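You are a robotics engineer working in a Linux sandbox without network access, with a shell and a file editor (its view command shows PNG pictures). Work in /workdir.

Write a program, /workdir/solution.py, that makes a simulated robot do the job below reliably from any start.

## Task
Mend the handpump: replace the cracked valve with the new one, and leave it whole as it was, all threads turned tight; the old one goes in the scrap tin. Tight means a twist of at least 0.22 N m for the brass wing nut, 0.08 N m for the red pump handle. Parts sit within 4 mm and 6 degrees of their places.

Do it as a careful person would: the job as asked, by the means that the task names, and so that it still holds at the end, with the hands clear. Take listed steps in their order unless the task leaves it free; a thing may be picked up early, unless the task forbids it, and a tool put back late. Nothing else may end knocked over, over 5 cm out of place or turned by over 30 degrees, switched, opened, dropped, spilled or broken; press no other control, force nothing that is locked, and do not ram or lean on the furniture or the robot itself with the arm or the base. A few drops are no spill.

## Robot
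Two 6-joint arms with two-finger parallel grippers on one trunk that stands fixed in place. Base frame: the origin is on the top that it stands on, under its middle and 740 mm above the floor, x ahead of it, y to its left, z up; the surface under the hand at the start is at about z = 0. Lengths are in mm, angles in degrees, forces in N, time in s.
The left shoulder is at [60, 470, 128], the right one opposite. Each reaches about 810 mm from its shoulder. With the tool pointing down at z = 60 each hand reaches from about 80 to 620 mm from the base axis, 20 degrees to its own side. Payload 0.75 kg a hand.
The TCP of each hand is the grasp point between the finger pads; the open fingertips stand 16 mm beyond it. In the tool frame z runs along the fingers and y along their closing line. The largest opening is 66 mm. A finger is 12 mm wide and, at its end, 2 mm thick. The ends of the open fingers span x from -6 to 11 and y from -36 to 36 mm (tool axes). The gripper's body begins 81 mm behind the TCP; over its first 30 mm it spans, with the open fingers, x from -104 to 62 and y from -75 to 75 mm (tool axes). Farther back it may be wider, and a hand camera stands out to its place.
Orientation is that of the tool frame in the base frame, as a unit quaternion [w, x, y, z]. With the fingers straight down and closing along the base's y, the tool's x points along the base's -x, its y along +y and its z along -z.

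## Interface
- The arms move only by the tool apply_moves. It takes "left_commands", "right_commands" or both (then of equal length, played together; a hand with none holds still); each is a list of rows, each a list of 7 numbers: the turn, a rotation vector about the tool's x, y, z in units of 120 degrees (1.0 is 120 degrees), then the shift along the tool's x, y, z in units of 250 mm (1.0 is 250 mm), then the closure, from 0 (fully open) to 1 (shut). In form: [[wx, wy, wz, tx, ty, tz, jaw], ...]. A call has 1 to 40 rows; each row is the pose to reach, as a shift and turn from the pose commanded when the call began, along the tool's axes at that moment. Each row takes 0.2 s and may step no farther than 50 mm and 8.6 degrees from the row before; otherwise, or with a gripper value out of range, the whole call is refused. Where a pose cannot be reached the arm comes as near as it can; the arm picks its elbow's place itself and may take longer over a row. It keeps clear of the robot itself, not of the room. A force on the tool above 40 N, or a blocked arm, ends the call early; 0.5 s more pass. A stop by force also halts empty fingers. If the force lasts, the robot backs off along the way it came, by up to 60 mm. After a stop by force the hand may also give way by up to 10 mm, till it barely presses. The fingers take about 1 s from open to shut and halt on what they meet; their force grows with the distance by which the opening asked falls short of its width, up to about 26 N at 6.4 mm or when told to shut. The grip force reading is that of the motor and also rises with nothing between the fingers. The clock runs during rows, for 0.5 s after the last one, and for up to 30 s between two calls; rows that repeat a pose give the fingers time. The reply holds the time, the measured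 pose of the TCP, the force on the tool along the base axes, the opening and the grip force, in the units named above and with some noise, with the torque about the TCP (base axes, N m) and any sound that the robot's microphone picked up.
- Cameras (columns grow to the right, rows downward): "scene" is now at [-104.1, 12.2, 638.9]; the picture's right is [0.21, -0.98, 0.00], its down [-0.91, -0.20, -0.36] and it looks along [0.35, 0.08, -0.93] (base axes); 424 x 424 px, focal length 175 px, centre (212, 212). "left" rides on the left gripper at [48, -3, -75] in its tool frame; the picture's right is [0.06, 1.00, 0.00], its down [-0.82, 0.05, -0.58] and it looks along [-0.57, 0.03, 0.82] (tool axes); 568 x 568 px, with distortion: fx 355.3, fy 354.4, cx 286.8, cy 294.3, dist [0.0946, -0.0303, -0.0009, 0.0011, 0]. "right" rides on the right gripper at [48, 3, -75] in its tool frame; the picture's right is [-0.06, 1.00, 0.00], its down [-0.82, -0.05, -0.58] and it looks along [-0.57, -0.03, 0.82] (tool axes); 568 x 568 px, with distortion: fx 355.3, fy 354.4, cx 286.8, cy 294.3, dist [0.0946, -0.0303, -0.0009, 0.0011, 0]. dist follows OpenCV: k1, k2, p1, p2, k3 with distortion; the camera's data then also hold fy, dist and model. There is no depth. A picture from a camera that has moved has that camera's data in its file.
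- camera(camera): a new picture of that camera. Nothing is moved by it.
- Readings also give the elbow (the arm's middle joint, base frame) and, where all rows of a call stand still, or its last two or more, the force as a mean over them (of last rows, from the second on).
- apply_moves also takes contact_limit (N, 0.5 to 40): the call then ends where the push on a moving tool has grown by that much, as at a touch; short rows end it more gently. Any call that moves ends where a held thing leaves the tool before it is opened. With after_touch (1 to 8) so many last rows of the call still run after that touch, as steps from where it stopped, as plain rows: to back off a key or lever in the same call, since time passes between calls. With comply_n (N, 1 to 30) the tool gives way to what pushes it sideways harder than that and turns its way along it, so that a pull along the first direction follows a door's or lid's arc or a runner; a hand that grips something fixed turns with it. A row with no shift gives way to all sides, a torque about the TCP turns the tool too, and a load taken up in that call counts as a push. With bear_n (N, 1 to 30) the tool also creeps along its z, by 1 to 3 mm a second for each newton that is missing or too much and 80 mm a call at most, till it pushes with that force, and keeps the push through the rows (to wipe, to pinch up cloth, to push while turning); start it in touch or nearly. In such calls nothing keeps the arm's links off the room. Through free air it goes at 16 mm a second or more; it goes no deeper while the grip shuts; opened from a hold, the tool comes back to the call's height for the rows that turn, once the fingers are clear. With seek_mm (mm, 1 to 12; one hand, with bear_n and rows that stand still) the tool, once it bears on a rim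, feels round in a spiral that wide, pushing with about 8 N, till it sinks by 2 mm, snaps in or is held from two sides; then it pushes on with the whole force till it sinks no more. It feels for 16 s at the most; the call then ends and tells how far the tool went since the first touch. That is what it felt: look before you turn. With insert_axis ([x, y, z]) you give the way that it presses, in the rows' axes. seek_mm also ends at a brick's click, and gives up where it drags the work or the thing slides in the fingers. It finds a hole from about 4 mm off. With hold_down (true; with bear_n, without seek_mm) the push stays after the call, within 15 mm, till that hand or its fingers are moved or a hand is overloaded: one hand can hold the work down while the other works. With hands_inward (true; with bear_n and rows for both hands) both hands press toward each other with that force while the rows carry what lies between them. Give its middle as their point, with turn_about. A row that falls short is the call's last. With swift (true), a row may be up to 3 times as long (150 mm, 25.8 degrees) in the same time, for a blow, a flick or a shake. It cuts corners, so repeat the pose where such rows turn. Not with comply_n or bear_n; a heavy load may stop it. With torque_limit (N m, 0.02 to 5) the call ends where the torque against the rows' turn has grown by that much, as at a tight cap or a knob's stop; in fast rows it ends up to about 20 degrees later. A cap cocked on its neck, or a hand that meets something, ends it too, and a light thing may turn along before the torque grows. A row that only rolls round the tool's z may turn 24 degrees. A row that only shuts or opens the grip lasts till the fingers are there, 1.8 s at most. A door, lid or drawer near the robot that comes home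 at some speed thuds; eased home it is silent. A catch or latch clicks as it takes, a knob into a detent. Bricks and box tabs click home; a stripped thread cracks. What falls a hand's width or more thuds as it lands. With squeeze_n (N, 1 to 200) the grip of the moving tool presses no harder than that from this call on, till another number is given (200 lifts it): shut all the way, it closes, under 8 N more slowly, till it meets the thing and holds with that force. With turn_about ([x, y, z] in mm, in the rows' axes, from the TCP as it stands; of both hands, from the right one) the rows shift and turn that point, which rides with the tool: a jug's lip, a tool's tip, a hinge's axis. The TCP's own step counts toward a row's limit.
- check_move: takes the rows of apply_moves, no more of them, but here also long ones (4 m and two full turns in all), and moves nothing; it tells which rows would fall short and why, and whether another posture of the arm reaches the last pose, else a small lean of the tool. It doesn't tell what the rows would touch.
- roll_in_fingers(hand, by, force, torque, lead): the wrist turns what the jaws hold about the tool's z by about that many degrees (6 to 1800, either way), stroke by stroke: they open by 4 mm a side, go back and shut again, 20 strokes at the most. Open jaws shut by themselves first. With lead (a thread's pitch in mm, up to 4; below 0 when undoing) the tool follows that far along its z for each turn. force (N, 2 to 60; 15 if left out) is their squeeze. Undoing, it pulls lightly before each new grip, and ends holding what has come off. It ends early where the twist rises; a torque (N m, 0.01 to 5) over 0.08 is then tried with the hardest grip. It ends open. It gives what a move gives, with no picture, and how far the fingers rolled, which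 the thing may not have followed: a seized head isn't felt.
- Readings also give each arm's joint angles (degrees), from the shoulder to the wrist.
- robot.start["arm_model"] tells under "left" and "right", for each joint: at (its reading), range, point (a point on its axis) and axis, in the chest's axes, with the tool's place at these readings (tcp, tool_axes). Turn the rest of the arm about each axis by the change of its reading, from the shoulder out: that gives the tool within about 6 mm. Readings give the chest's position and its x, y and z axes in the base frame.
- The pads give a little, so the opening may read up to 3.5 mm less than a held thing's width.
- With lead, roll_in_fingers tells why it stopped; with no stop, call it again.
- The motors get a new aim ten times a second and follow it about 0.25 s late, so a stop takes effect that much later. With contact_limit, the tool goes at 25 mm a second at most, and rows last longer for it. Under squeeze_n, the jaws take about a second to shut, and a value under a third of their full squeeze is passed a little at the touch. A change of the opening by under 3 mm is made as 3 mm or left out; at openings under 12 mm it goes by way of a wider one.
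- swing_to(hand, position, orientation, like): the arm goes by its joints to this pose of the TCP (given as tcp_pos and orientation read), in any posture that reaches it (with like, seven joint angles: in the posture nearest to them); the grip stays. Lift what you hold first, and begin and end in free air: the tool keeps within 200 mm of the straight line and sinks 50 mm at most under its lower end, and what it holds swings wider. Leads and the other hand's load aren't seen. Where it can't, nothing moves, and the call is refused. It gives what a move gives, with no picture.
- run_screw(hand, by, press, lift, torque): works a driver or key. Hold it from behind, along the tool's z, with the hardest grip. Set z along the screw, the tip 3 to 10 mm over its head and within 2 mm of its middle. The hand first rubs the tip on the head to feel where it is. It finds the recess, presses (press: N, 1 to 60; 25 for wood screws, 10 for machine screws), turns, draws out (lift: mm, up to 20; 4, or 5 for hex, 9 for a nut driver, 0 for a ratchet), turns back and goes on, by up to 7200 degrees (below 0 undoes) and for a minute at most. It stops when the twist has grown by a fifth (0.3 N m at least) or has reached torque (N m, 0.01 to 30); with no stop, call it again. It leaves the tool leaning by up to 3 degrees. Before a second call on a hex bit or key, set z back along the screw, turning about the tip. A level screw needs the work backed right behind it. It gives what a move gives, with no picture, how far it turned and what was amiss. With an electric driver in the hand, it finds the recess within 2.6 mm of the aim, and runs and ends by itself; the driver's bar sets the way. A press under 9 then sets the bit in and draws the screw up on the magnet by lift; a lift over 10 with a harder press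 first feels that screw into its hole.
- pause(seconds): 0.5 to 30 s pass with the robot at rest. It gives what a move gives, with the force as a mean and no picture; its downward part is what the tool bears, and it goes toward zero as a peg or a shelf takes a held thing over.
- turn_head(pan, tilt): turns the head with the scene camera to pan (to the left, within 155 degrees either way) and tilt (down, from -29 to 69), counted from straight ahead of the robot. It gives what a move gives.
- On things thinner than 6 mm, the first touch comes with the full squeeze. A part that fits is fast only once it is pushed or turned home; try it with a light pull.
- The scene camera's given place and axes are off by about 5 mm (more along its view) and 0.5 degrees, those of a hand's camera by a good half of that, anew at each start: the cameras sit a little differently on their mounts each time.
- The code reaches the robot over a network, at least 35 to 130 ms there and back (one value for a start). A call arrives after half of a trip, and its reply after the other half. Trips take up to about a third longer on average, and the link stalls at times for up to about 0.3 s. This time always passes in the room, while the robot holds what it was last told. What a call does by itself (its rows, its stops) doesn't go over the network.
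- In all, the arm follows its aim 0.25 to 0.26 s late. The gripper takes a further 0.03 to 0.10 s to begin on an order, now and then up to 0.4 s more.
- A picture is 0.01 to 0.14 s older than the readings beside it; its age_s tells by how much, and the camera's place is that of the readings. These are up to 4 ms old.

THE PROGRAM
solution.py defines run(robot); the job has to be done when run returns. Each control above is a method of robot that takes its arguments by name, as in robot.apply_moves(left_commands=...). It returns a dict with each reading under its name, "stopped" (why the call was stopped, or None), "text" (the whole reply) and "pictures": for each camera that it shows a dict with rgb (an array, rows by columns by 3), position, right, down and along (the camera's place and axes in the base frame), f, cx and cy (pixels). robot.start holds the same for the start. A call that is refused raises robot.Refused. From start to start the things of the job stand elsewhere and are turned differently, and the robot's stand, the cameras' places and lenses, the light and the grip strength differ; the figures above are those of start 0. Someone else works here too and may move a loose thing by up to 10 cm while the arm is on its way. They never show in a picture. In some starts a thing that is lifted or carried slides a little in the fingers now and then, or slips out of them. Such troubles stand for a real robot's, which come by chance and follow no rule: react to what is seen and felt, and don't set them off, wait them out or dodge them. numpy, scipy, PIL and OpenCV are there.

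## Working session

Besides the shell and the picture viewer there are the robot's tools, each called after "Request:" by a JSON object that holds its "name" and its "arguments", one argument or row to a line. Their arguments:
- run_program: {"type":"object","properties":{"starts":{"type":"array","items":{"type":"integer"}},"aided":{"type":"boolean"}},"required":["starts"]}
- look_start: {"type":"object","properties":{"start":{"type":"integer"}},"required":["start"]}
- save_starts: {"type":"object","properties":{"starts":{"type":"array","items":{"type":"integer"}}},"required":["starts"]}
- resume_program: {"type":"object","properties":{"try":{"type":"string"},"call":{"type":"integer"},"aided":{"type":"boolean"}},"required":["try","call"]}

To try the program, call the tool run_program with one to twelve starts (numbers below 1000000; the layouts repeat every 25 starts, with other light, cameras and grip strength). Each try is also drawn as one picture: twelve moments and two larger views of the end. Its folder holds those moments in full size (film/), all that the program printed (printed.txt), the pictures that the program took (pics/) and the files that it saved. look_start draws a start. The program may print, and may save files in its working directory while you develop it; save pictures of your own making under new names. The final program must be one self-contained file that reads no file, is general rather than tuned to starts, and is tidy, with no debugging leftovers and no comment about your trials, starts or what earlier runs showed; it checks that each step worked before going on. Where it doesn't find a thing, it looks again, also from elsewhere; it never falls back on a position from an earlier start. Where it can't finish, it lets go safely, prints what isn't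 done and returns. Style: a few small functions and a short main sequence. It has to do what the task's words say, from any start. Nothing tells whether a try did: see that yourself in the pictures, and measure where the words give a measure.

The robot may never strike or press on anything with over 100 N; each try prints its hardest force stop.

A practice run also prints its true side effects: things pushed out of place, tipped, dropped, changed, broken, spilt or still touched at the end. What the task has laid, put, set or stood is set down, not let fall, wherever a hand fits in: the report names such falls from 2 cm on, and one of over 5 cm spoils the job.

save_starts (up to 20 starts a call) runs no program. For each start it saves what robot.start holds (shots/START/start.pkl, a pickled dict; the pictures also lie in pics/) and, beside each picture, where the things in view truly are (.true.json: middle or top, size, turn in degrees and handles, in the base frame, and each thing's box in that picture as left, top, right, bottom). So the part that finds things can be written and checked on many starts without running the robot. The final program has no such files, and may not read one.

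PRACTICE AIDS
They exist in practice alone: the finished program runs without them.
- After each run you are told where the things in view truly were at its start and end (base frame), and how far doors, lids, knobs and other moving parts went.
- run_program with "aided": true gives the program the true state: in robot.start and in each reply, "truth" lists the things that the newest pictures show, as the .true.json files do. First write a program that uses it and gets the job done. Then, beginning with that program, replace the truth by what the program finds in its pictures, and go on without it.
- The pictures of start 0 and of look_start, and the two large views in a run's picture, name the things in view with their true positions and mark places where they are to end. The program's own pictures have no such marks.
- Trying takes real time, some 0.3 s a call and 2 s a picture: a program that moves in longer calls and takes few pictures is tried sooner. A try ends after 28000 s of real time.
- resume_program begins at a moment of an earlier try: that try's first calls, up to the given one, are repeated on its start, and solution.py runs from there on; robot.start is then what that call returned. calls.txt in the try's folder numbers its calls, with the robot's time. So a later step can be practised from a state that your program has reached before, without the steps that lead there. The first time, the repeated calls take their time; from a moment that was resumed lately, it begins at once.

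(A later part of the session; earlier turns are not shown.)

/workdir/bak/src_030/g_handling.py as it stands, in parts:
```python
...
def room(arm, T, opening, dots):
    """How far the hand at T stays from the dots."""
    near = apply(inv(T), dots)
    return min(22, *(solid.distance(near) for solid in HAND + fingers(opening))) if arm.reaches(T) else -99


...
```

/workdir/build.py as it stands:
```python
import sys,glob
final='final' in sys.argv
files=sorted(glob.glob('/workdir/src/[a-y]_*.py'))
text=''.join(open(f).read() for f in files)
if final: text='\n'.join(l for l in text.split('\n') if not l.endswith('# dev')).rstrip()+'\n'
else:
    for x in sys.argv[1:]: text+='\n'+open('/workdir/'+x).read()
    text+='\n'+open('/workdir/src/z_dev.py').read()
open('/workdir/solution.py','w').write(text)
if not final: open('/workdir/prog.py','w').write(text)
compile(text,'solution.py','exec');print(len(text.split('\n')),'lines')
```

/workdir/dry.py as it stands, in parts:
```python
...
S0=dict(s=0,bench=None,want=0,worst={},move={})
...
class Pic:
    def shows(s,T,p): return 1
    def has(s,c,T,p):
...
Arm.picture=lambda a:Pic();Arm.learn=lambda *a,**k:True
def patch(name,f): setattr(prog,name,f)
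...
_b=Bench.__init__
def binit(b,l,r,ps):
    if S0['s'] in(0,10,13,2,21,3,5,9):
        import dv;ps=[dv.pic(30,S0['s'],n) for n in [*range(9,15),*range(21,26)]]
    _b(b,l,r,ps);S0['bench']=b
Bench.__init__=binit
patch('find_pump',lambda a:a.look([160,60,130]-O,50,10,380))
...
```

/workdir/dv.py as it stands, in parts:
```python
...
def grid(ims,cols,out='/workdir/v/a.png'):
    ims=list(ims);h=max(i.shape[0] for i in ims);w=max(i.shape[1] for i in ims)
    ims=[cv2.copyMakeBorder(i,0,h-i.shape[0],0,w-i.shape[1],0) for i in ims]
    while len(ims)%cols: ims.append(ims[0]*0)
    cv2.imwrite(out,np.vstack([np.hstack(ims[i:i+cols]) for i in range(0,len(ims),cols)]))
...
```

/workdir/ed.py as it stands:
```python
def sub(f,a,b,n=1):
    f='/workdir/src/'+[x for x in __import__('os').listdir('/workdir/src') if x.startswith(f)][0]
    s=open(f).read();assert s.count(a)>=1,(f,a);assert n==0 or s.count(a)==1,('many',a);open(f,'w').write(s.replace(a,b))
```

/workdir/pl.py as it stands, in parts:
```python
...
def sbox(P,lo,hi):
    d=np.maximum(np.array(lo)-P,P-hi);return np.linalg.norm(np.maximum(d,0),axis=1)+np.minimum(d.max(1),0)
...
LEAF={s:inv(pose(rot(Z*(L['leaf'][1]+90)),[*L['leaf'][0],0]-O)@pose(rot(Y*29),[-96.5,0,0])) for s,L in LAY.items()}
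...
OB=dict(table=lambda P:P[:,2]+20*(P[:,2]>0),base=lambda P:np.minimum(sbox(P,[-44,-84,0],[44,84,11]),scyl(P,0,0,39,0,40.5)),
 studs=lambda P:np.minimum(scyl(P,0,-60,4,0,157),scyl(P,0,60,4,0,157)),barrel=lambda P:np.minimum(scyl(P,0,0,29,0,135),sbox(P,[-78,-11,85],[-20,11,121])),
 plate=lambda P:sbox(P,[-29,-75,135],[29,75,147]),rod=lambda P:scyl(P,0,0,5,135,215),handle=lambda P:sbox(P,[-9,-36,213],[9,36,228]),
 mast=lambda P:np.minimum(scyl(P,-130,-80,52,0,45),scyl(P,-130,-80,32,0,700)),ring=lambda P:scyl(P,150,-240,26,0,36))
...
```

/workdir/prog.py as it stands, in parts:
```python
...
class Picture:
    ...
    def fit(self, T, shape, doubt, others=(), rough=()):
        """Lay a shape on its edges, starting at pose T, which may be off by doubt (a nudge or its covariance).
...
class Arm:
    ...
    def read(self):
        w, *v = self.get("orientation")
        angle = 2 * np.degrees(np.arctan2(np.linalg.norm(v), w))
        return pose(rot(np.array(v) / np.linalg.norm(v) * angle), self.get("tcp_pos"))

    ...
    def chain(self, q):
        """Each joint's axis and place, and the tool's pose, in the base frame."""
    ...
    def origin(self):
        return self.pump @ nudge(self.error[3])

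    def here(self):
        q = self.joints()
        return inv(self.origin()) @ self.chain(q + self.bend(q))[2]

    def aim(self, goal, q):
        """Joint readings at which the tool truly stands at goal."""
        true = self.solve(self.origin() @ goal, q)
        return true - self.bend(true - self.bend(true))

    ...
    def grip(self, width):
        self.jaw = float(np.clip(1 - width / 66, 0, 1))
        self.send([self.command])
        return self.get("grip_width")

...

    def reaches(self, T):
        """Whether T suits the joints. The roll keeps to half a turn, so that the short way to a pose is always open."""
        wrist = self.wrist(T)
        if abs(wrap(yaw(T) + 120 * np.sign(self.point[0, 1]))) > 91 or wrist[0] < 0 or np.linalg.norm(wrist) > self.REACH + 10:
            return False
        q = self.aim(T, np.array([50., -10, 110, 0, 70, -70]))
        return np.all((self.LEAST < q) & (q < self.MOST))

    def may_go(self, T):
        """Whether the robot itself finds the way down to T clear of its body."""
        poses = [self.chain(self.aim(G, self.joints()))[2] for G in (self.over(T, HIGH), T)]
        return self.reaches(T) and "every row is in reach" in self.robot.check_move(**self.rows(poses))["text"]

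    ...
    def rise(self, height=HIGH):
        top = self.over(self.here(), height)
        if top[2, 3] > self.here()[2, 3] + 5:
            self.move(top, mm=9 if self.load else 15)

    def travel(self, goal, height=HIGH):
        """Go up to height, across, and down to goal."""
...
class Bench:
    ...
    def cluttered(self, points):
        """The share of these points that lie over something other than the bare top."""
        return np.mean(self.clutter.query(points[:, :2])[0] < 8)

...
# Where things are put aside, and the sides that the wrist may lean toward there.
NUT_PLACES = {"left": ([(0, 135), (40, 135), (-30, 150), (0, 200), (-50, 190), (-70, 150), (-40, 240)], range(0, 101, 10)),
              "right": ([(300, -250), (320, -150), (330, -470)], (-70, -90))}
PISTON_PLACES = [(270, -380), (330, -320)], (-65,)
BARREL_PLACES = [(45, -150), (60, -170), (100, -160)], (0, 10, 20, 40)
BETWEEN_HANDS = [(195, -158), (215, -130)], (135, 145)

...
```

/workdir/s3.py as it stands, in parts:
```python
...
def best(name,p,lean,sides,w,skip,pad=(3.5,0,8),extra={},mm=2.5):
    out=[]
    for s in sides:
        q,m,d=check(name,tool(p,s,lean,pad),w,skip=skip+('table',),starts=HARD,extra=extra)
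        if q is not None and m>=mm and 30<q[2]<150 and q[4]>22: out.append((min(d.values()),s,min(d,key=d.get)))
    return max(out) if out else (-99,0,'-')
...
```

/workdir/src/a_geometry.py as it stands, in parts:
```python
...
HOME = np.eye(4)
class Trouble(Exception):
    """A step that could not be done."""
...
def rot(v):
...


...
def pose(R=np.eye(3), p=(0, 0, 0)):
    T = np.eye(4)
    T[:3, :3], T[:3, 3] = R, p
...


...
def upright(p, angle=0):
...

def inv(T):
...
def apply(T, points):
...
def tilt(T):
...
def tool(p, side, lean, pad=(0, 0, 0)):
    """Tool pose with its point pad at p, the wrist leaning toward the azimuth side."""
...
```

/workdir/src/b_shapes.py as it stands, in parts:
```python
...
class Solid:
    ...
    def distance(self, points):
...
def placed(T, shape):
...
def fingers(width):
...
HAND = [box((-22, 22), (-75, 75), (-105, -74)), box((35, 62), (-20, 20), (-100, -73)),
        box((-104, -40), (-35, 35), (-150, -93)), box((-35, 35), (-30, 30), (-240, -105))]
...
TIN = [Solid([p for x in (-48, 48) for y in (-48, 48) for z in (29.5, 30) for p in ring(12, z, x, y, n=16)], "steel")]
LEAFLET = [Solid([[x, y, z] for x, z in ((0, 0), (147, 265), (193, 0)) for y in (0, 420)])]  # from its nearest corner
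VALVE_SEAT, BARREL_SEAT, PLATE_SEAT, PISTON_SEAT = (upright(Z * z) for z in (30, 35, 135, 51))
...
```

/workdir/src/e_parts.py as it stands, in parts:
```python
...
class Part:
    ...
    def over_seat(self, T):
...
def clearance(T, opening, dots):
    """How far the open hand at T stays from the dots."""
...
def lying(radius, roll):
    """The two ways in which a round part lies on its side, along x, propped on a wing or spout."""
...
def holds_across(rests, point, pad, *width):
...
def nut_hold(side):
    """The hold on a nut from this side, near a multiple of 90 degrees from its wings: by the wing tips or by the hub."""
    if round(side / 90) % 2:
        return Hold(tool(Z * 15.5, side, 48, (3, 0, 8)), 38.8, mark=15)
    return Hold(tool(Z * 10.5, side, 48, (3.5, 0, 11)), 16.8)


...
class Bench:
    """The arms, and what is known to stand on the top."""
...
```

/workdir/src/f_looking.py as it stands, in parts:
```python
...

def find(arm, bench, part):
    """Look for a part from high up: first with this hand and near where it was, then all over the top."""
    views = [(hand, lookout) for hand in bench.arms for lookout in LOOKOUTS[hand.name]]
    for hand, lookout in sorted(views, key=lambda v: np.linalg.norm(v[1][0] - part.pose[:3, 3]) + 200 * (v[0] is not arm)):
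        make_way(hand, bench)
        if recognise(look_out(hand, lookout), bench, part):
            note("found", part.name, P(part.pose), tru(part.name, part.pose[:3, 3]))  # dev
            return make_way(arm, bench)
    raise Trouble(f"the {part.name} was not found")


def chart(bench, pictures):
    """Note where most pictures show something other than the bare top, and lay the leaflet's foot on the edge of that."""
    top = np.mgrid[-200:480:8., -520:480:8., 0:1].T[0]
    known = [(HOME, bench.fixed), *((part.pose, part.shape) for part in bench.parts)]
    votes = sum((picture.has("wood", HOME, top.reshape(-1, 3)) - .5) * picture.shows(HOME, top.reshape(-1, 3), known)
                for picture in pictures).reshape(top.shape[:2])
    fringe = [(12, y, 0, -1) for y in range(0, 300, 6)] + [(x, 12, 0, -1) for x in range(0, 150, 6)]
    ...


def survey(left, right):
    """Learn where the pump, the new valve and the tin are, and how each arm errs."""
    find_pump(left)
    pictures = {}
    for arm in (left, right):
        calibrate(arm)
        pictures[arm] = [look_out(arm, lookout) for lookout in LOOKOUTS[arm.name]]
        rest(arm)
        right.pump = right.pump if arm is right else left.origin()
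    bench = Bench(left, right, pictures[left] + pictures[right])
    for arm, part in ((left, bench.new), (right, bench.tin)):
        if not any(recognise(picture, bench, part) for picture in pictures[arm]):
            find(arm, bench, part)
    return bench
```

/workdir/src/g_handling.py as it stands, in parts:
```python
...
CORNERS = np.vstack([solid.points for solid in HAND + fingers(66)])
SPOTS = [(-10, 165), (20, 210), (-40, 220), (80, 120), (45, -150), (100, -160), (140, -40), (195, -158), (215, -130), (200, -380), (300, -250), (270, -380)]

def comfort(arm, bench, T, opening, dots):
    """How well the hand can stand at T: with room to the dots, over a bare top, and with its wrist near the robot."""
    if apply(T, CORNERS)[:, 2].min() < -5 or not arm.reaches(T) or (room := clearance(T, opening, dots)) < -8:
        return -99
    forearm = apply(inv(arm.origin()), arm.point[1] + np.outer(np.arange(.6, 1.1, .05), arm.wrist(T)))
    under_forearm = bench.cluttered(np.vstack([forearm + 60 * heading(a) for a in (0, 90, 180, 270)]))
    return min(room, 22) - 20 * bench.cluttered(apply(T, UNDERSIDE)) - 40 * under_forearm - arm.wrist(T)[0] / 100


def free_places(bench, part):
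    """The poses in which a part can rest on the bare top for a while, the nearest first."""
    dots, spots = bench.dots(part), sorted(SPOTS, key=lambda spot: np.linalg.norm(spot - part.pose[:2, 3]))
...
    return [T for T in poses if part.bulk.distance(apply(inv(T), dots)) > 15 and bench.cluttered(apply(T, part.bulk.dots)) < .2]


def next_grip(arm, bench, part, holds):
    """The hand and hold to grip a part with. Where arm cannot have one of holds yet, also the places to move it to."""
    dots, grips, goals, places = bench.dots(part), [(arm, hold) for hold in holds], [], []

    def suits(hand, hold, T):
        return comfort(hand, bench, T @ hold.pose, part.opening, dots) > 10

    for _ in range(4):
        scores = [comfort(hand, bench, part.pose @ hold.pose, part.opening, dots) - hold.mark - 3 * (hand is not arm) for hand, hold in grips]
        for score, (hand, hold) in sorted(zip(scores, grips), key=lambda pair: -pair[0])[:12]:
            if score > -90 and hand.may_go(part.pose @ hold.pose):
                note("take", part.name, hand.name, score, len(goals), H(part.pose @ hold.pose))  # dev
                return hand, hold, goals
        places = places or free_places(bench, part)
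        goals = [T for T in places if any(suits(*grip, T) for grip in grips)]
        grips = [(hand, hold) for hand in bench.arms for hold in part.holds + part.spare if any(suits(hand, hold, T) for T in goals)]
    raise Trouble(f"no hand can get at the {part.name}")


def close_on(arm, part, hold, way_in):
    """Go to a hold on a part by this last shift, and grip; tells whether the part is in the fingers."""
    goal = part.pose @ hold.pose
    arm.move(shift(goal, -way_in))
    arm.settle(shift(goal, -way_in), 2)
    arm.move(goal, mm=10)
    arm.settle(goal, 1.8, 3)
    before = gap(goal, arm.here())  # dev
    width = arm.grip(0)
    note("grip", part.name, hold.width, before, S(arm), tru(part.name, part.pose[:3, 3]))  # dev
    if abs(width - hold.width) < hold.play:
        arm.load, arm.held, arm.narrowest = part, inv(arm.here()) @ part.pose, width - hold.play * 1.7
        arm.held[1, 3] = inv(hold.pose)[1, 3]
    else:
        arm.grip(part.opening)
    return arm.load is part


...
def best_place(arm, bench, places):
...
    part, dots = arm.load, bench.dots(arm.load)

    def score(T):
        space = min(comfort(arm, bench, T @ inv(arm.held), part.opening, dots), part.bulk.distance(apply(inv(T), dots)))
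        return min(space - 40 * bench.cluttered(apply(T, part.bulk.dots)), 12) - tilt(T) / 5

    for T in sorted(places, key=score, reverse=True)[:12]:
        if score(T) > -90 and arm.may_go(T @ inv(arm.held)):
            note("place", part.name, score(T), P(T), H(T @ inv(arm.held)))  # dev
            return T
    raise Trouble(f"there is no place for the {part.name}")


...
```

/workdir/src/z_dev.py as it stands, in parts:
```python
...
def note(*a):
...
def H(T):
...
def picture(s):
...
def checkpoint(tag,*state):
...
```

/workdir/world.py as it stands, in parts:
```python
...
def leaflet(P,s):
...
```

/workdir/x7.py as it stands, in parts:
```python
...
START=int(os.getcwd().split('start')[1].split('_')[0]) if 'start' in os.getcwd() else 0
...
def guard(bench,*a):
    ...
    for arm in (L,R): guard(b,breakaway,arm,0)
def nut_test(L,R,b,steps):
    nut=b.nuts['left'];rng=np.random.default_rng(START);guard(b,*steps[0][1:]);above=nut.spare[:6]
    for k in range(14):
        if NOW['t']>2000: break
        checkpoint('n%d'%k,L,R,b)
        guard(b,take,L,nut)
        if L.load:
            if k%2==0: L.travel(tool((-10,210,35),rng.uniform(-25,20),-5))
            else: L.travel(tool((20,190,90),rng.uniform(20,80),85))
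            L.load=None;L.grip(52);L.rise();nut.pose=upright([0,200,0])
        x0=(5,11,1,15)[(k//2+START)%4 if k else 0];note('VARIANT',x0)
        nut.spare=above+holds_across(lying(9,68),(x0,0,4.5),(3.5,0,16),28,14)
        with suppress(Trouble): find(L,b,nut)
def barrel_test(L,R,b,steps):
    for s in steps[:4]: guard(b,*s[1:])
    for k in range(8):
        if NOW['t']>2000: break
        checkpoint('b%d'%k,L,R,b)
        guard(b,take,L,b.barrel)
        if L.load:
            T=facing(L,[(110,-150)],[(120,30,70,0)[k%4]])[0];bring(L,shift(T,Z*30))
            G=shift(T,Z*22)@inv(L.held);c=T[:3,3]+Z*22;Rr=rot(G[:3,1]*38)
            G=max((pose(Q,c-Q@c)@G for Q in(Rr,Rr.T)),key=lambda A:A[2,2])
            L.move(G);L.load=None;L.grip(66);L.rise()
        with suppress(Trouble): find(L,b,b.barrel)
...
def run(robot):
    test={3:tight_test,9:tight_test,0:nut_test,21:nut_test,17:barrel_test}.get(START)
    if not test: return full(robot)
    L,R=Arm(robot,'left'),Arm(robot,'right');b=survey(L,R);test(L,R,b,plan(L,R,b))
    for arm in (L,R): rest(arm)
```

View /workdir/v/a.png

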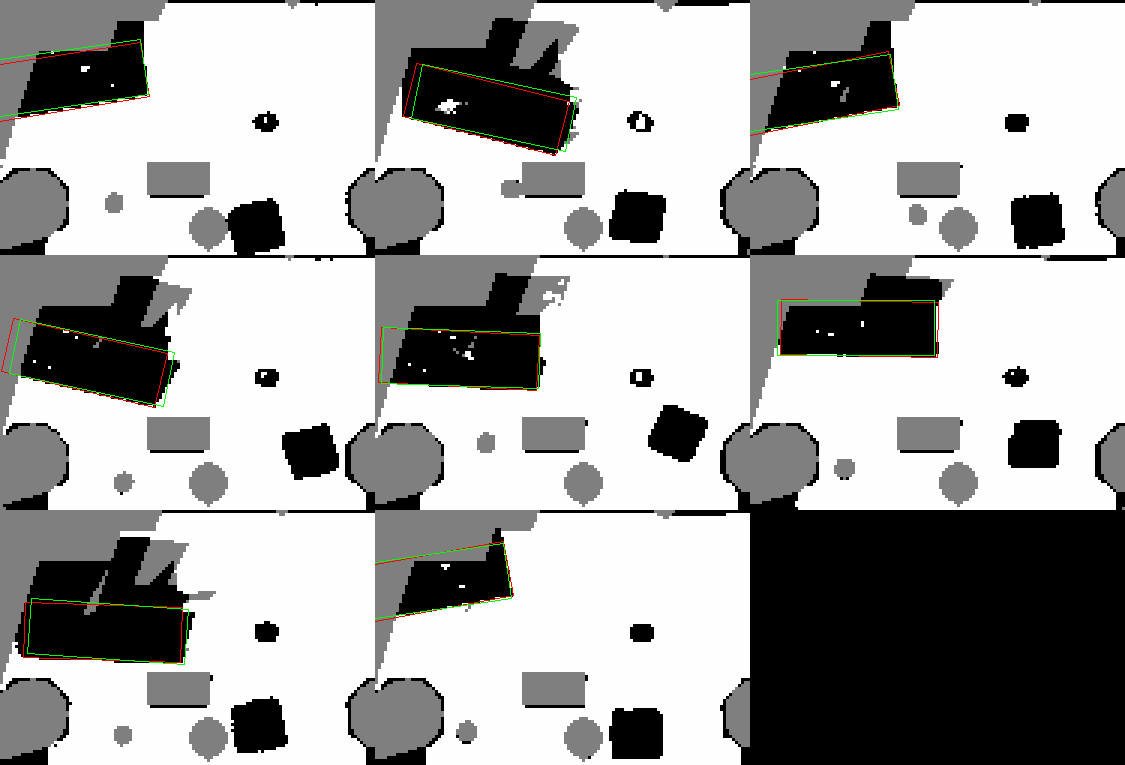

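```bash
cd /workdir && python3 - <<'E'
from ed import sub
sub('b','''((0, 0), (147, 265), (193, 0)) for y in (0, 420)])]  # from its nearest corner''','''((-96, 0), (50, 265), (96, 0)) for y in (-210, 210)])]''')
s=open('src/f_looking.py').read()
i=s.index('def chart');j=s.index('def survey')
s=s[:i]+'''def chart(bench, pictures):
    """Note where most pictures show neither the bare top nor a known thing, and lay the leaflet's foot into that."""
    top, near = (np.mgrid[-size:size + 1:8., -size:size + 1:8., 0:1].reshape(3, -1).T for size in (480, 280))
    known = [(HOME, bench.fixed), *((part.pose, [part.bulk]) for part in bench.parts)]
    votes = sum((picture.has("wood", HOME, top) - .5) * picture.shows(HOME, top, known) for picture in pictures)
    bare = np.sign(votes).reshape(121, 121)
    bare *= cv2.erode(np.abs(bare), None)
    bench.clutter = np.vstack([top[bare.ravel() < 0] + Z * z for z in (5, 35)])

    def best_at(angle):
        outside = (np.abs(near @ rot(Z * angle))[:, :2] - LEAFLET[0].points.max(0)[:2]).max(1).reshape(71, 71)
        match = cv2.filter2D(bare, -1, np.sign(outside) * (np.abs(outside) < 24), borderType=cv2.BORDER_CONSTANT)
        return match.max(), upright(top[match.argmax()], angle)

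    bench.leaflet = placed(max(map(best_at, range(-40, 41, 2)), key=lambda fit: fit[0])[1], LEAFLET)[0]
    note("leaflet", bench.leaflet.points.round().tolist())  # dev


'''+s[j:]
s=s.replace("Bench(left, right, pictures[left] + pictures[right])","Bench(left, right)").replace('''            find(arm, bench, part)
    return bench''','''            find(arm, bench, part)
    chart(bench, pictures[left] + pictures[right])
    return bench''')
open('src/f_looking.py','w').write(s)
s=open('src/g_handling.py').read()
i=s.index('def comfort');j=s.index('def next_grip')
s=s[:i]+'''def comfort(arm, bench, T, opening, dots):
    """How well the hand can stand at T: with room to the dots and the leaflet, and with its wrist near the robot."""
    corners = apply(T, CORNERS)
    if corners[:, 2].min() < -5 or not arm.reaches(T):
        return -99
    elbow, wrist = apply(inv(arm.origin()), arm.chain(arm.posture(T))[1][[2, 4]])
    links = np.vstack([np.linspace(elbow, wrist, 15), np.linspace(wrist, apply(T, -Z * 90), 5)])
    room = min(clearance(T, opening, dots), bench.leaflet.distance(corners), bench.leaflet.distance(links) - 30)
    return min(room, 22) - arm.wrist(T)[0] / 100 if room > -8 else -99


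def free_places(bench, part):
    """The poses in which a part can rest on the bare top for a while, the nearest first."""
    dots, spots = bench.dots(part), sorted(SPOTS, key=lambda spot: np.linalg.norm(spot - part.pose[:2, 3]))
    poses = [upright([*spot, 0], a) @ rest for spot in spots for a in range(0, 360, 30) for rest in part.rests]
    return [T for T in poses if part.bulk.distance(apply(inv(T), dots)) > 15]


'''+s[j:]
s=s.replace('''    """Of these poses for the held part, the first that leaves ample room and lies on the bare top, or else the best."""''','''    """Of these poses for the held part, the first that leaves ample room, or else the one that leaves most."""''')
s=s.replace('''        space = min(comfort(arm, bench, T @ inv(arm.held), part.opening, dots), part.bulk.distance(apply(inv(T), dots)))
        return min(space - 40 * bench.cluttered(apply(T, part.bulk.dots)), 12) - tilt(T) / 5
''','''        room = comfort(arm, bench, T @ inv(arm.held), part.opening, dots), part.bulk.distance(apply(inv(T), dots))
        return min(*room, 15) - tilt(T) / 5
''')
import re
s=re.sub(r"UNDERSIDE = .*\n","",s)
open('src/g_handling.py','w').write(s)
sub('d','''        q = self.aim(T, np.array([50., -10, 110, 0, 70, -70]))
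        return np.all((self.LEAST < q) & (q < self.MOST))
''','''        q = self.posture(T)
        return np.all((self.LEAST < q) & (q < self.MOST))
''')
sub('d','''    def reaches(self, T):''','''    def posture(self, T):
        return self.aim(T, np.array([50., -10, 110, 0, 70, -70]))

    def reaches(self, T):''')
sub('e','''    near = apply(inv(T), dots)
    return min(solid.distance(near) for solid in HAND + fingers(opening))''','''    near = apply(inv(T), dots)
    near = near[np.argsort(np.linalg.norm(near[:, :2], axis=1))[:2000]]
    return min(solid.distance(near) for solid in HAND + fingers(opening))''') if 0 else None
s=open('dry.py').read()
i=s.index('def binit');j=s.index('Bench.__init__=binit')
s=s[:i]+'''def binit(b,*x): _b(b,*x);S0['bench']=b
_chart=prog.chart
def chart(b,ps):
    if S0['s'] in(0,10,13,2,21,3,5,9):
        import dv;ps=[dv.pic(30,S0['s'],n) for n in [*range(9,15),*range(21,26)]]
    _chart(b,ps);c=b.leaflet.points;true=apply(inv(LEAF[S0['s']]),[[0,-210,0],[0,210,0]])
    if 'LF' in prog.os.environ: print(S0['s'],[(c[np.linalg.norm(c-t,axis=1).argmin()]-t)[:2].round().tolist() for t in true],len(b.clutter))
patch('chart',chart)
'''+s[j:]
s=s.replace('''        p=apply(T,p)+Z*2;return 1.*((OB['ring'](p)>0)&(OB['base'](p)>0)&(OB['mast'](p)>0)&(sbox(apply(LEAF[S0['s']],p),[0,-210,-9],[140,210,303])>0))''','''        p=apply(T,p)+Z*2;return 1.*((OB['ring'](p)>0)&(sbox(apply(pose(rot(Y*29))@LEAF[S0['s']],p),[0,-210,-9],[250,210,303])>0))''')
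s=s.replace("def shows(s,T,p): return 1","def shows(s,T,p,o=()): return 1")
open('dry.py','w').write(s)
E
cat > dr <<'E'
#!/bin/bash
# dr "starts A" "starts B"
(timeout 560 python3 dry.py $1 > v/tp1.txt 2>&1 & timeout 560 python3 dry.py $2 > v/tp2.txt 2>&1 ; wait; cat v/tp1.txt v/tp2.txt | grep -v "take.*nut\|take barrel\|take cracked valve left\|nut | piston\|scrap tin -\?0 \|valve | base -3" | sed -E 's/ yaw [-0-9.]+ tilt [0-9.]+//; s/p\[[^]]*\]//; s/ +/ /g; s/ wing//' | cut -c1-110| awk '{ if ($1==p && $1+0==$1) printf "; %s", $0; else printf "\n%s", $0; p=$1}' | sed -E 's/; [0-9]+ /; /g; s/place //g; s/ [04]\.\]\)//g; s/side //g; s/lean //g; s/\(\[ ?/@/g; s/cracked valve/old/g; s/new valve/new/g; s/\. /,/g' | cut -c1-330)
E
chmod +x dr; python3 build.py x7.py && time LF=1 LIM=3 V='nut|valve|barrel' ./dr "10 5 2 21 0" "17 23 13 3 9"
```

```text
1459 lines

10 [[1.0, 2.0], [1.0, 2.0]] 9808; left nut 15 @-50,190,20 48; right nut 15 @300,-250,-90 48; barrel 15 @45,-150,-0 21; old 15 @195,-158,135 27; take old right 18 0 -25 42; old 9 @-85,-236,-20 42; take new left 6 0 60 27; rows 3608
5 [[-4.0, -17.0], [-4.0, -17.0]] 10594; left nut 14 @-30,150,60 48; right nut 15 @300,-250,-90 48; barrel 15 @45,-150,10 21; old 15 @195,-158,135 27; take old right 18 0 -25 42; old 8 @-81,-227,-60 42; take new left 14 36 30 42; new 14 @-40,220,0 42; take new left 17 0 -30 27; rows 3696
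2 [[1.0, -17.0], [-6.0, -15.0]] 9788; left nut 15 @-30,150,40 48; right nut 15 @300,-250,-90 48; barrel 15 @45,-150,10 21; old 15 @195,-158,145 27; take old right 18 0 -35 42; old 12 @-34,-357,20 42; take new left 20 48 50 47; new 15 @215,-130,140 47; take new left 20 0 150 27; rows 3720
21 [[-1.0, -13.0], [-8.0, -13.0]] 9414; left nut 9 @-70,150,30 48; right nut 15 @300,-250,-90 48; barrel 15 @45,-150,-0 21; old 15 @195,-158,135 27; take old right 18 0 -35 42; old 11 @9,-336,-20 42; take new left 21 0 40 27; rows 3599
0 [[3.0, -6.0], [-4.0, -7.0]] 8712; left nut 15 @40,135,10 48; right nut 15 @300,-250,-90 48; barrel 15 @45,-150,10 21; old 15 @195,-158,135 27; take old right 18 0 -35 42; old 9 @-110,-224,-0 42; take new left 21 0 60 27; rows 3608
l travel/rise/fol new | base 1 s10 [-27, 115, 34] 
17 [[58.0, -11.0], [58.0, -11.0]] 3354; left nut 4 @-70,150,50 48; right nut 15 @300,-250,-90 48; barrel 15 @45,-150,-0 21; old 15 @195,-158,135 27; take old right 18 0 -45 42; old 8 @-121,-266,-0 42; take new left 12 0 30 27; rows 3606
23 [[58.0, -9.0], [58.0, -9.0]] 3346; left nut 15 @0,135,50 48; right nut 15 @300,-250,-90 48; barrel 15 @45,-150,-0 21; old 15 @195,-158,135 27; take old right 18 0 -45 42; old 11 @11,-338,20 42; take new left 21 60 40 47; new 15 @-40,220,-20 47; take new left 21 0 -30 27; rows 3697
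13 [[-3.0, -5.0], [4.0, -4.0]] 9026; left nut 15 @0,135,50 48; right nut 15 @300,-250,-90 48; barrel 15 @45,-150,-0 21; old 15 @195,-158,135 27; take old right 18 0 -35 42; old 13 @-95,-298,10 42; take new left -3 72 40 42; new 15 @80,120,70 42; take new left 21 0 110 27; rows 3705
3 [[-2.0, 3.0], [5.0, 3.0]] 9368; left nut 15 @0,135,50 48; right nut 15 @300,-250,-90 48; barrel 15 @45,-150,-0 21; old 15 @195,-158,135 27; take old right 18 0 -35 42; old 14 @-17,-292,-90 42; take new left 10 0 -20 27; rows 3604
9 [[-503.0, -166.0], [-430.0, -580.0]] 8364; left nut 15 @0,135,50 48; right nut 15 @300,-250,-90 48; barrel 15 @45,-150,-0 21; old 15 @195,-158,135 27; take old right 18 0 -35 42; old 13 @-101,-236,-0 42; take new left -5 0 10 27; rows 3608
l set_down/lower/fol left nut | new -0 s17 [-66, 154, 20] 
l travel/rise/fol new | left nut 0 s17 [-43, 191, 43] 
l pick_up/travel/fol new | studs -1 s13 [-91, 32, 55] 
l close_on/close_on/fol new | studs -2 s13 [-91, 32, 25] 
l travel/rise/fol new | studs -2 s13 [-91, 32, 42] 
l close_on/close_on/fol new | bases -9 s9 [-112, 230, 25] 
l travel/rise/fol new | bases 0 s9 [-112, 230, 34] 
real	4m27.439s
user	8m44.171s
sys	0m1.236s
```

```bash
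cd /workdir && python3 - <<'E'
from ed import sub
sub('f','''    top, near = (np.mgrid[-size:size + 1:8., -size:size + 1:8., 0:1].reshape(3, -1).T for size in (480, 280))
    known = [(HOME, bench.fixed), *((part.pose, [part.bulk]) for part in bench.parts)]
    votes = sum((picture.has("wood", HOME, top) - .5) * picture.shows(HOME, top, known) for picture in pictures)
    bare = np.sign(votes).reshape(121, 121)
    bare *= cv2.erode(np.abs(bare), None)
    bench.clutter = np.vstack([top[bare.ravel() < 0] + Z * z for z in (5, 35)])

    def best_at(angle):
        outside = (np.abs(near @ rot(Z * angle))[:, :2] - LEAFLET[0].points.max(0)[:2]).max(1).reshape(71, 71)
        match = cv2.filter2D(bare, -1, np.sign(outside) * (np.abs(outside) < 24), borderType=cv2.BORDER_CONSTANT)
        return match.max(), upright(top[match.argmax()], angle)
''','''    grid = np.moveaxis(np.mgrid[-200:480:8., -520:480:8., 0:1][..., 0], 0, -1)
    top, known = grid.reshape(-1, 3), [(HOME, bench.fixed), *((part.pose, [part.bulk]) for part in bench.parts)]
    votes = sum((picture.has("wood", HOME, top) - .5) * picture.shows(HOME, top, known) for picture in pictures)
    bare = np.sign(votes).reshape(grid.shape[:2])
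    bare *= cv2.erode(np.abs(bare), None)
    rim = (bare < 0) & (cv2.dilate(bare, None) > 0)
    bench.clutter = np.vstack([grid[rim] + Z * z for z in (5, 35)])

    def best_at(angle):
        near = (grid[:71, :71] - grid[35, 35]) @ rot(Z * angle)
        outside = (np.abs(near) - LEAFLET[0].points.max(0)).max(2)
        match = cv2.filter2D(bare, -1, np.sign(outside) * (np.abs(outside) < 24) * (near[..., 0] < 30), borderType=0)
        return match.max(), upright(top[match.argmax()], angle)
''')
s=open('src/g_handling.py').read()
i=s.index('def next_grip');j=s.index('def close_on')
s=s[:i]+'''def next_grip(arm, bench, part, holds):
    """The hand and hold to grip a part with. Where arm has no room for one of holds yet, also the places to move it to."""
    dots, grips, goals, places, best = bench.dots(part), [(arm, hold) for hold in holds], [], [], (-90,)

    def suits(hand, hold, T):
        return comfort(hand, bench, T @ hold.pose, part.opening, dots) - hold.mark - 3 * (hand is not arm)

    for cost in range(0, 48, 12):
        for score, hand, hold in sorted(((suits(*grip, part.pose) - cost, *grip) for grip in grips), key=lambda g: -g[0])[:12]:
            if score > best[0] and hand.may_go(part.pose @ hold.pose):
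                best = score, hand, hold, goals
        if best[0] > -cost or best[1:] and part.over_seat(part.pose):
            break
        places = places or free_places(bench, part)
        goals = [T for T in places if any(suits(*grip, T) > 5 for grip in grips)]
        grips = [(hand, hold) for hand in bench.arms for hold in part.holds + part.spare if any(suits(hand, hold, T) > 5 for T in goals)]
    if not best[1:]:
        raise Trouble(f"no hand can get at the {part.name}")
    note("take", part.name, best[1].name, best[0], len(best[3]), H(part.pose @ best[2].pose))  # dev
    return best[1:]


'''+s[j:]
s=s.replace("min(*room, 15)","min(*room, 12)")
open('src/g_handling.py','w').write(s)
sub('i','(-70, 150), (-40, 240)]','(-70, 150), (-40, 240), (-130, 130)]')
sub('i','(215, -130)], (135, 145)','(215, -130)], (145, 135)')
sub('i','(0, 10, 20, 40)','(20, 10, 0, 40)')
sub('i','(-70, -90))}','(-90, -70))}')
sub('e','38.8, mark=15)','38.8, mark=10)')
E
grep -n "outside = " src/f_looking.py; python3 - <<'E'
import re
s=open('/workdir/src/f_looking.py').read()
s=s.replace("(np.abs(near) - LEAFLET[0].points.max(0)).max(2)","(np.abs(near) - LEAFLET[0].points.max(0))[..., :2].max(2)")
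open('/workdir/src/f_looking.py','w').write(s)
E
python3 build.py x7.py && time LF=1 LIM=3 V='nut|valve|barrel' ./dr "10 5 2 21 " "17 13 20 9"
```

```text
135:        outside = (np.abs(near) - LEAFLET[0].points.max(0)).max(2)
1464 lines

10 [[1.0, 10.0], [1.0, 10.0]] 454; left nut 12 @-50,190,10 48; right nut 12 @300,-250,-90 48; barrel 12 @45,-150,20 21; old 12 @195,-158,135 27; take old right 18 0 -25 42; old 9 @-85,-236,-20 42; take new left 6 0 60 27; rows 3616
5 [[-4.0, -17.0], [-4.0, -17.0]] 418; left nut 12 @-30,150,60 48; right nut 12 @300,-250,-90 48; barrel 12 @45,-150,20 21; old 12 @195,-158,135 27; take old right 18 0 -25 42; old 8 @-81,-227,-60 42; take new left 7 36 40 42; new 8 @-40,220,10 42; take new left 17 0 -30 27; rows 3703
2 [[1.0, -17.0], [-6.0, -15.0]] 492; left nut 12 @0,135,60 48; right nut 12 @300,-250,-90 48; barrel 12 @45,-150,20 21; old 12 @195,-158,135 27; take old right 18 0 -35 42; old 12 @-34,-357,20 42; take new left 10 48 40 42; new 12 @-40,220,-20 42; take new left 21 0 -30 27; rows 3709
21 [[-1.0, -13.0], [-8.0, -13.0]] 468; left nut 9 @-70,150,30 48; right nut 12 @300,-250,-90 48; barrel 12 @45,-150,20 21; old 12 @195,-158,145 27; take old right 18 0 -35 42; old 11 @9,-336,-20 42; take new left 21 0 40 27; rows 3612
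l travel/rise/fol new | base 1 s10 [-27, 115, 34] 
17 [[2.0, -3.0], [2.0, -3.0]] 404; left nut 4 @-70,150,50 48; right nut 12 @300,-250,-90 48; barrel 12 @45,-150,20 21; old 12 @195,-158,145 27; take old right 18 0 -45 42; old 8 @-121,-266,-0 42; take new left 12 0 30 27; rows 3620
13 [[-3.0, 3.0], [4.0, 4.0]] 408; left nut 12 @0,135,20 48; right nut 12 @300,-250,-90 48; barrel 12 @45,-150,20 21; old 12 @195,-158,145 27; take old right 18 0 -35 42; old 12 @-95,-298,10 42; take new left -15 72 40 42; new 12 @80,120,70 42; take new left 20 0 90 27; rows 3719
20 [[-0.0, -1.0], [-7.0, -0.0]] 396; left nut 12 @-70,150,50 48; right nut 12 @300,-250,-90 48; barrel 12 @45,-150,20 21; old 12 @195,-158,145 27; take old right 18 0 -45 42; old 9 @-110,-224,-0 42; take new left 21 0 110 27; rows 3625
9 [[-2.0, -3.0], [-2.0, -3.0]] 376; left nut 12 @0,135,20 48; right nut 12 @300,-250,-90 48; barrel 12 @45,-150,20 21; old 12 @195,-158,145 27; take old right 18 0 -35 42; old 12 @-101,-236,0 42; take new left 4 72 -30 47; new 12 @-40,220,-30 47; take new left 21 0 -30 27; rows 3708
l set_down/lower/fol left nut | new -0 s17 [-66, 154, 20] 
l travel/rise/fol new | left nut 0 s17 [-43, 191, 43] 
l pick_up/travel/fol new | studs -1 s13 [-91, 32, 55] 
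l close_on/close_on/fol new | studs -2 s13 [-91, 32, 25] 
l travel/rise/fol new | studs -2 s13 [-91, 32, 42] 
real	3m21.191s
user	6m38.415s
sys	0m0.862s
```

```bash
cd /workdir && python3 - <<'E'
from ed import sub
sub('i','([(0, 135), (40, 135), (-30, 150), (0, 200), (-50, 190), (-70, 150), (-40, 240), (-130, 130)], range(0, 101, 10))','([(x, y) for y in (135, 165, 200, 240) for x in (0, -30, 35, -65, -100)], range(0, 101, 20))')
s=open('x7.py').read()
s=s.replace("(120,30,70,0)[k%4]","(120,100,140,110)[k%4]").replace("9:tight_test","17:tight_test").replace("17:barrel_test","9:barrel_test")
open('x7.py','w').write(s)
E
python3 build.py x7.py && (K=1 LIM=0 python3 dry.py 9 21 2>&1 | cut -c1-120 | tail -12 & LIM=3 V='left wing|new' python3 dry.py 17 2>&1 | cut -c1-110 | grep -v "piston\|scrap\|base -3"; wait)
```

```text
1464 lines
17 place left wing nut 11 ([-100.  135.    0.] yaw 60.0 tilt 0.0) p[-97.1 140.1  20.5] side 60 lean 48
17 take new valve left 21 0 p[-43.4 189.1  25.4] side -30 lean 27
17 take left wing nut left 17 0 p[-97.1 140.1  20.5] side 60 lean 48
17 rows 3624
9 rows 2702
21 rows 2354
r stroke/turn_nut/fol right wing nut | piston -1 s9 [4, -59, 178] 
l barrel_test/fol barrel | studs -3 s9 [99, -101, 106] 
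l barrel_test/rise/fol  | barrel -6 s9 [103, -89, 115] 
l barrel_test/rise/fol  | studs -1 s9 [89, -93, 115] 
l close_on/close_on/fol left wing nut | leaf -6 s21 [6, 200, 20] 
l travel/rise/fol left wing nut | leaf -2 s21 [6, 200, 29] 
l nut_test/travel/fol left wing nut | leaf -48 s21 [20, 190, 90] 
l nut_test/rise/fol  | leaf -41 s21 [20, 190, 104] 
l nut_test/travel/fol left wing nut | limit -8 s21 [20, 190, 90] [2, 13, 166, 81, 85, -179]
```

```bash
cd /workdir && python3 - <<'E'
s=open('x7.py').read()
i=s.index('def nut_test');j=s.index('def barrel_test')
s=s[:i]+'''def nut_test(L,R,b,steps):
    A=L if START==0 else R;nut=b.nuts[A.name];rng=np.random.default_rng(START);guard(b,*steps[A is R][1:]);above=nut.spare[:6]
    for k in range(14):
        if NOW['t']>2000: break
        checkpoint('n%d'%k,L,R,b)
        guard(b,take,A,nut)
        if A.load:
            if A is L: A.travel(tool((30,200,35),rng.uniform(-25,70),-5))
            elif k%2: A.travel(tool((240,-360,35),rng.uniform(-110,-50),-5))
            else: A.travel(tool((280,-300,90),rng.uniform(-140,-90),75))
            A.load=None;A.grip(52);nut.pose=upright(A.here()[:3,3]*[1,1,0]);A.rise()
        x0=(5,11,1,15)[(k//2+START)%4];note('VARIANT',x0)
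        nut.spare=above+holds_across(lying(9,68),(x0,0,4.5),(3.5,0,16),28,14)
        with suppress(Trouble): find(A,b,nut)
'''+s[j:]
s=s.replace("(120,100,140,110)","(120,100,110,90)").replace("21:nut_test","13:nut_test")
open('x7.py','w').write(s)
E
python3 build.py x7.py && (K=1 LIM=0 python3 dry.py 9 0 2>&1 | cut -c1-120 | tail -12 & K=1 LIM=0 python3 dry.py 13 3 2>&1 | cut -c1-110 | grep -v "piston\|scrap\|base -3"; wait)
```

```text
1465 lines
9 rows 2688
0 rows 2454
r stroke/turn_nut/fol right wing nut | piston -1 s9 [4, -59, 178] 
l barrel_test/fol barrel | studs -3 s9 [99, -101, 106] 
l barrel_test/rise/fol  | barrel -6 s9 [103, -89, 115] 
l barrel_test/rise/fol  | studs -1 s9 [89, -93, 115] 
13 rows 2602
3 rows 3263
r pick_up/travel/fol right wing nut | limit -38 s13 [246, -360, 262] [22, 31, 52, 26, 140, -144]
r travel/rise/fol right wing nut | limit -38 s13 [246, -360, 262] [22, 31, 52, 26, 140, -144]
r nut_test/travel/fol right wing nut | limit -30 s13 [248, -356, 262] [20, 30, 54, 32, 138, -138]
```

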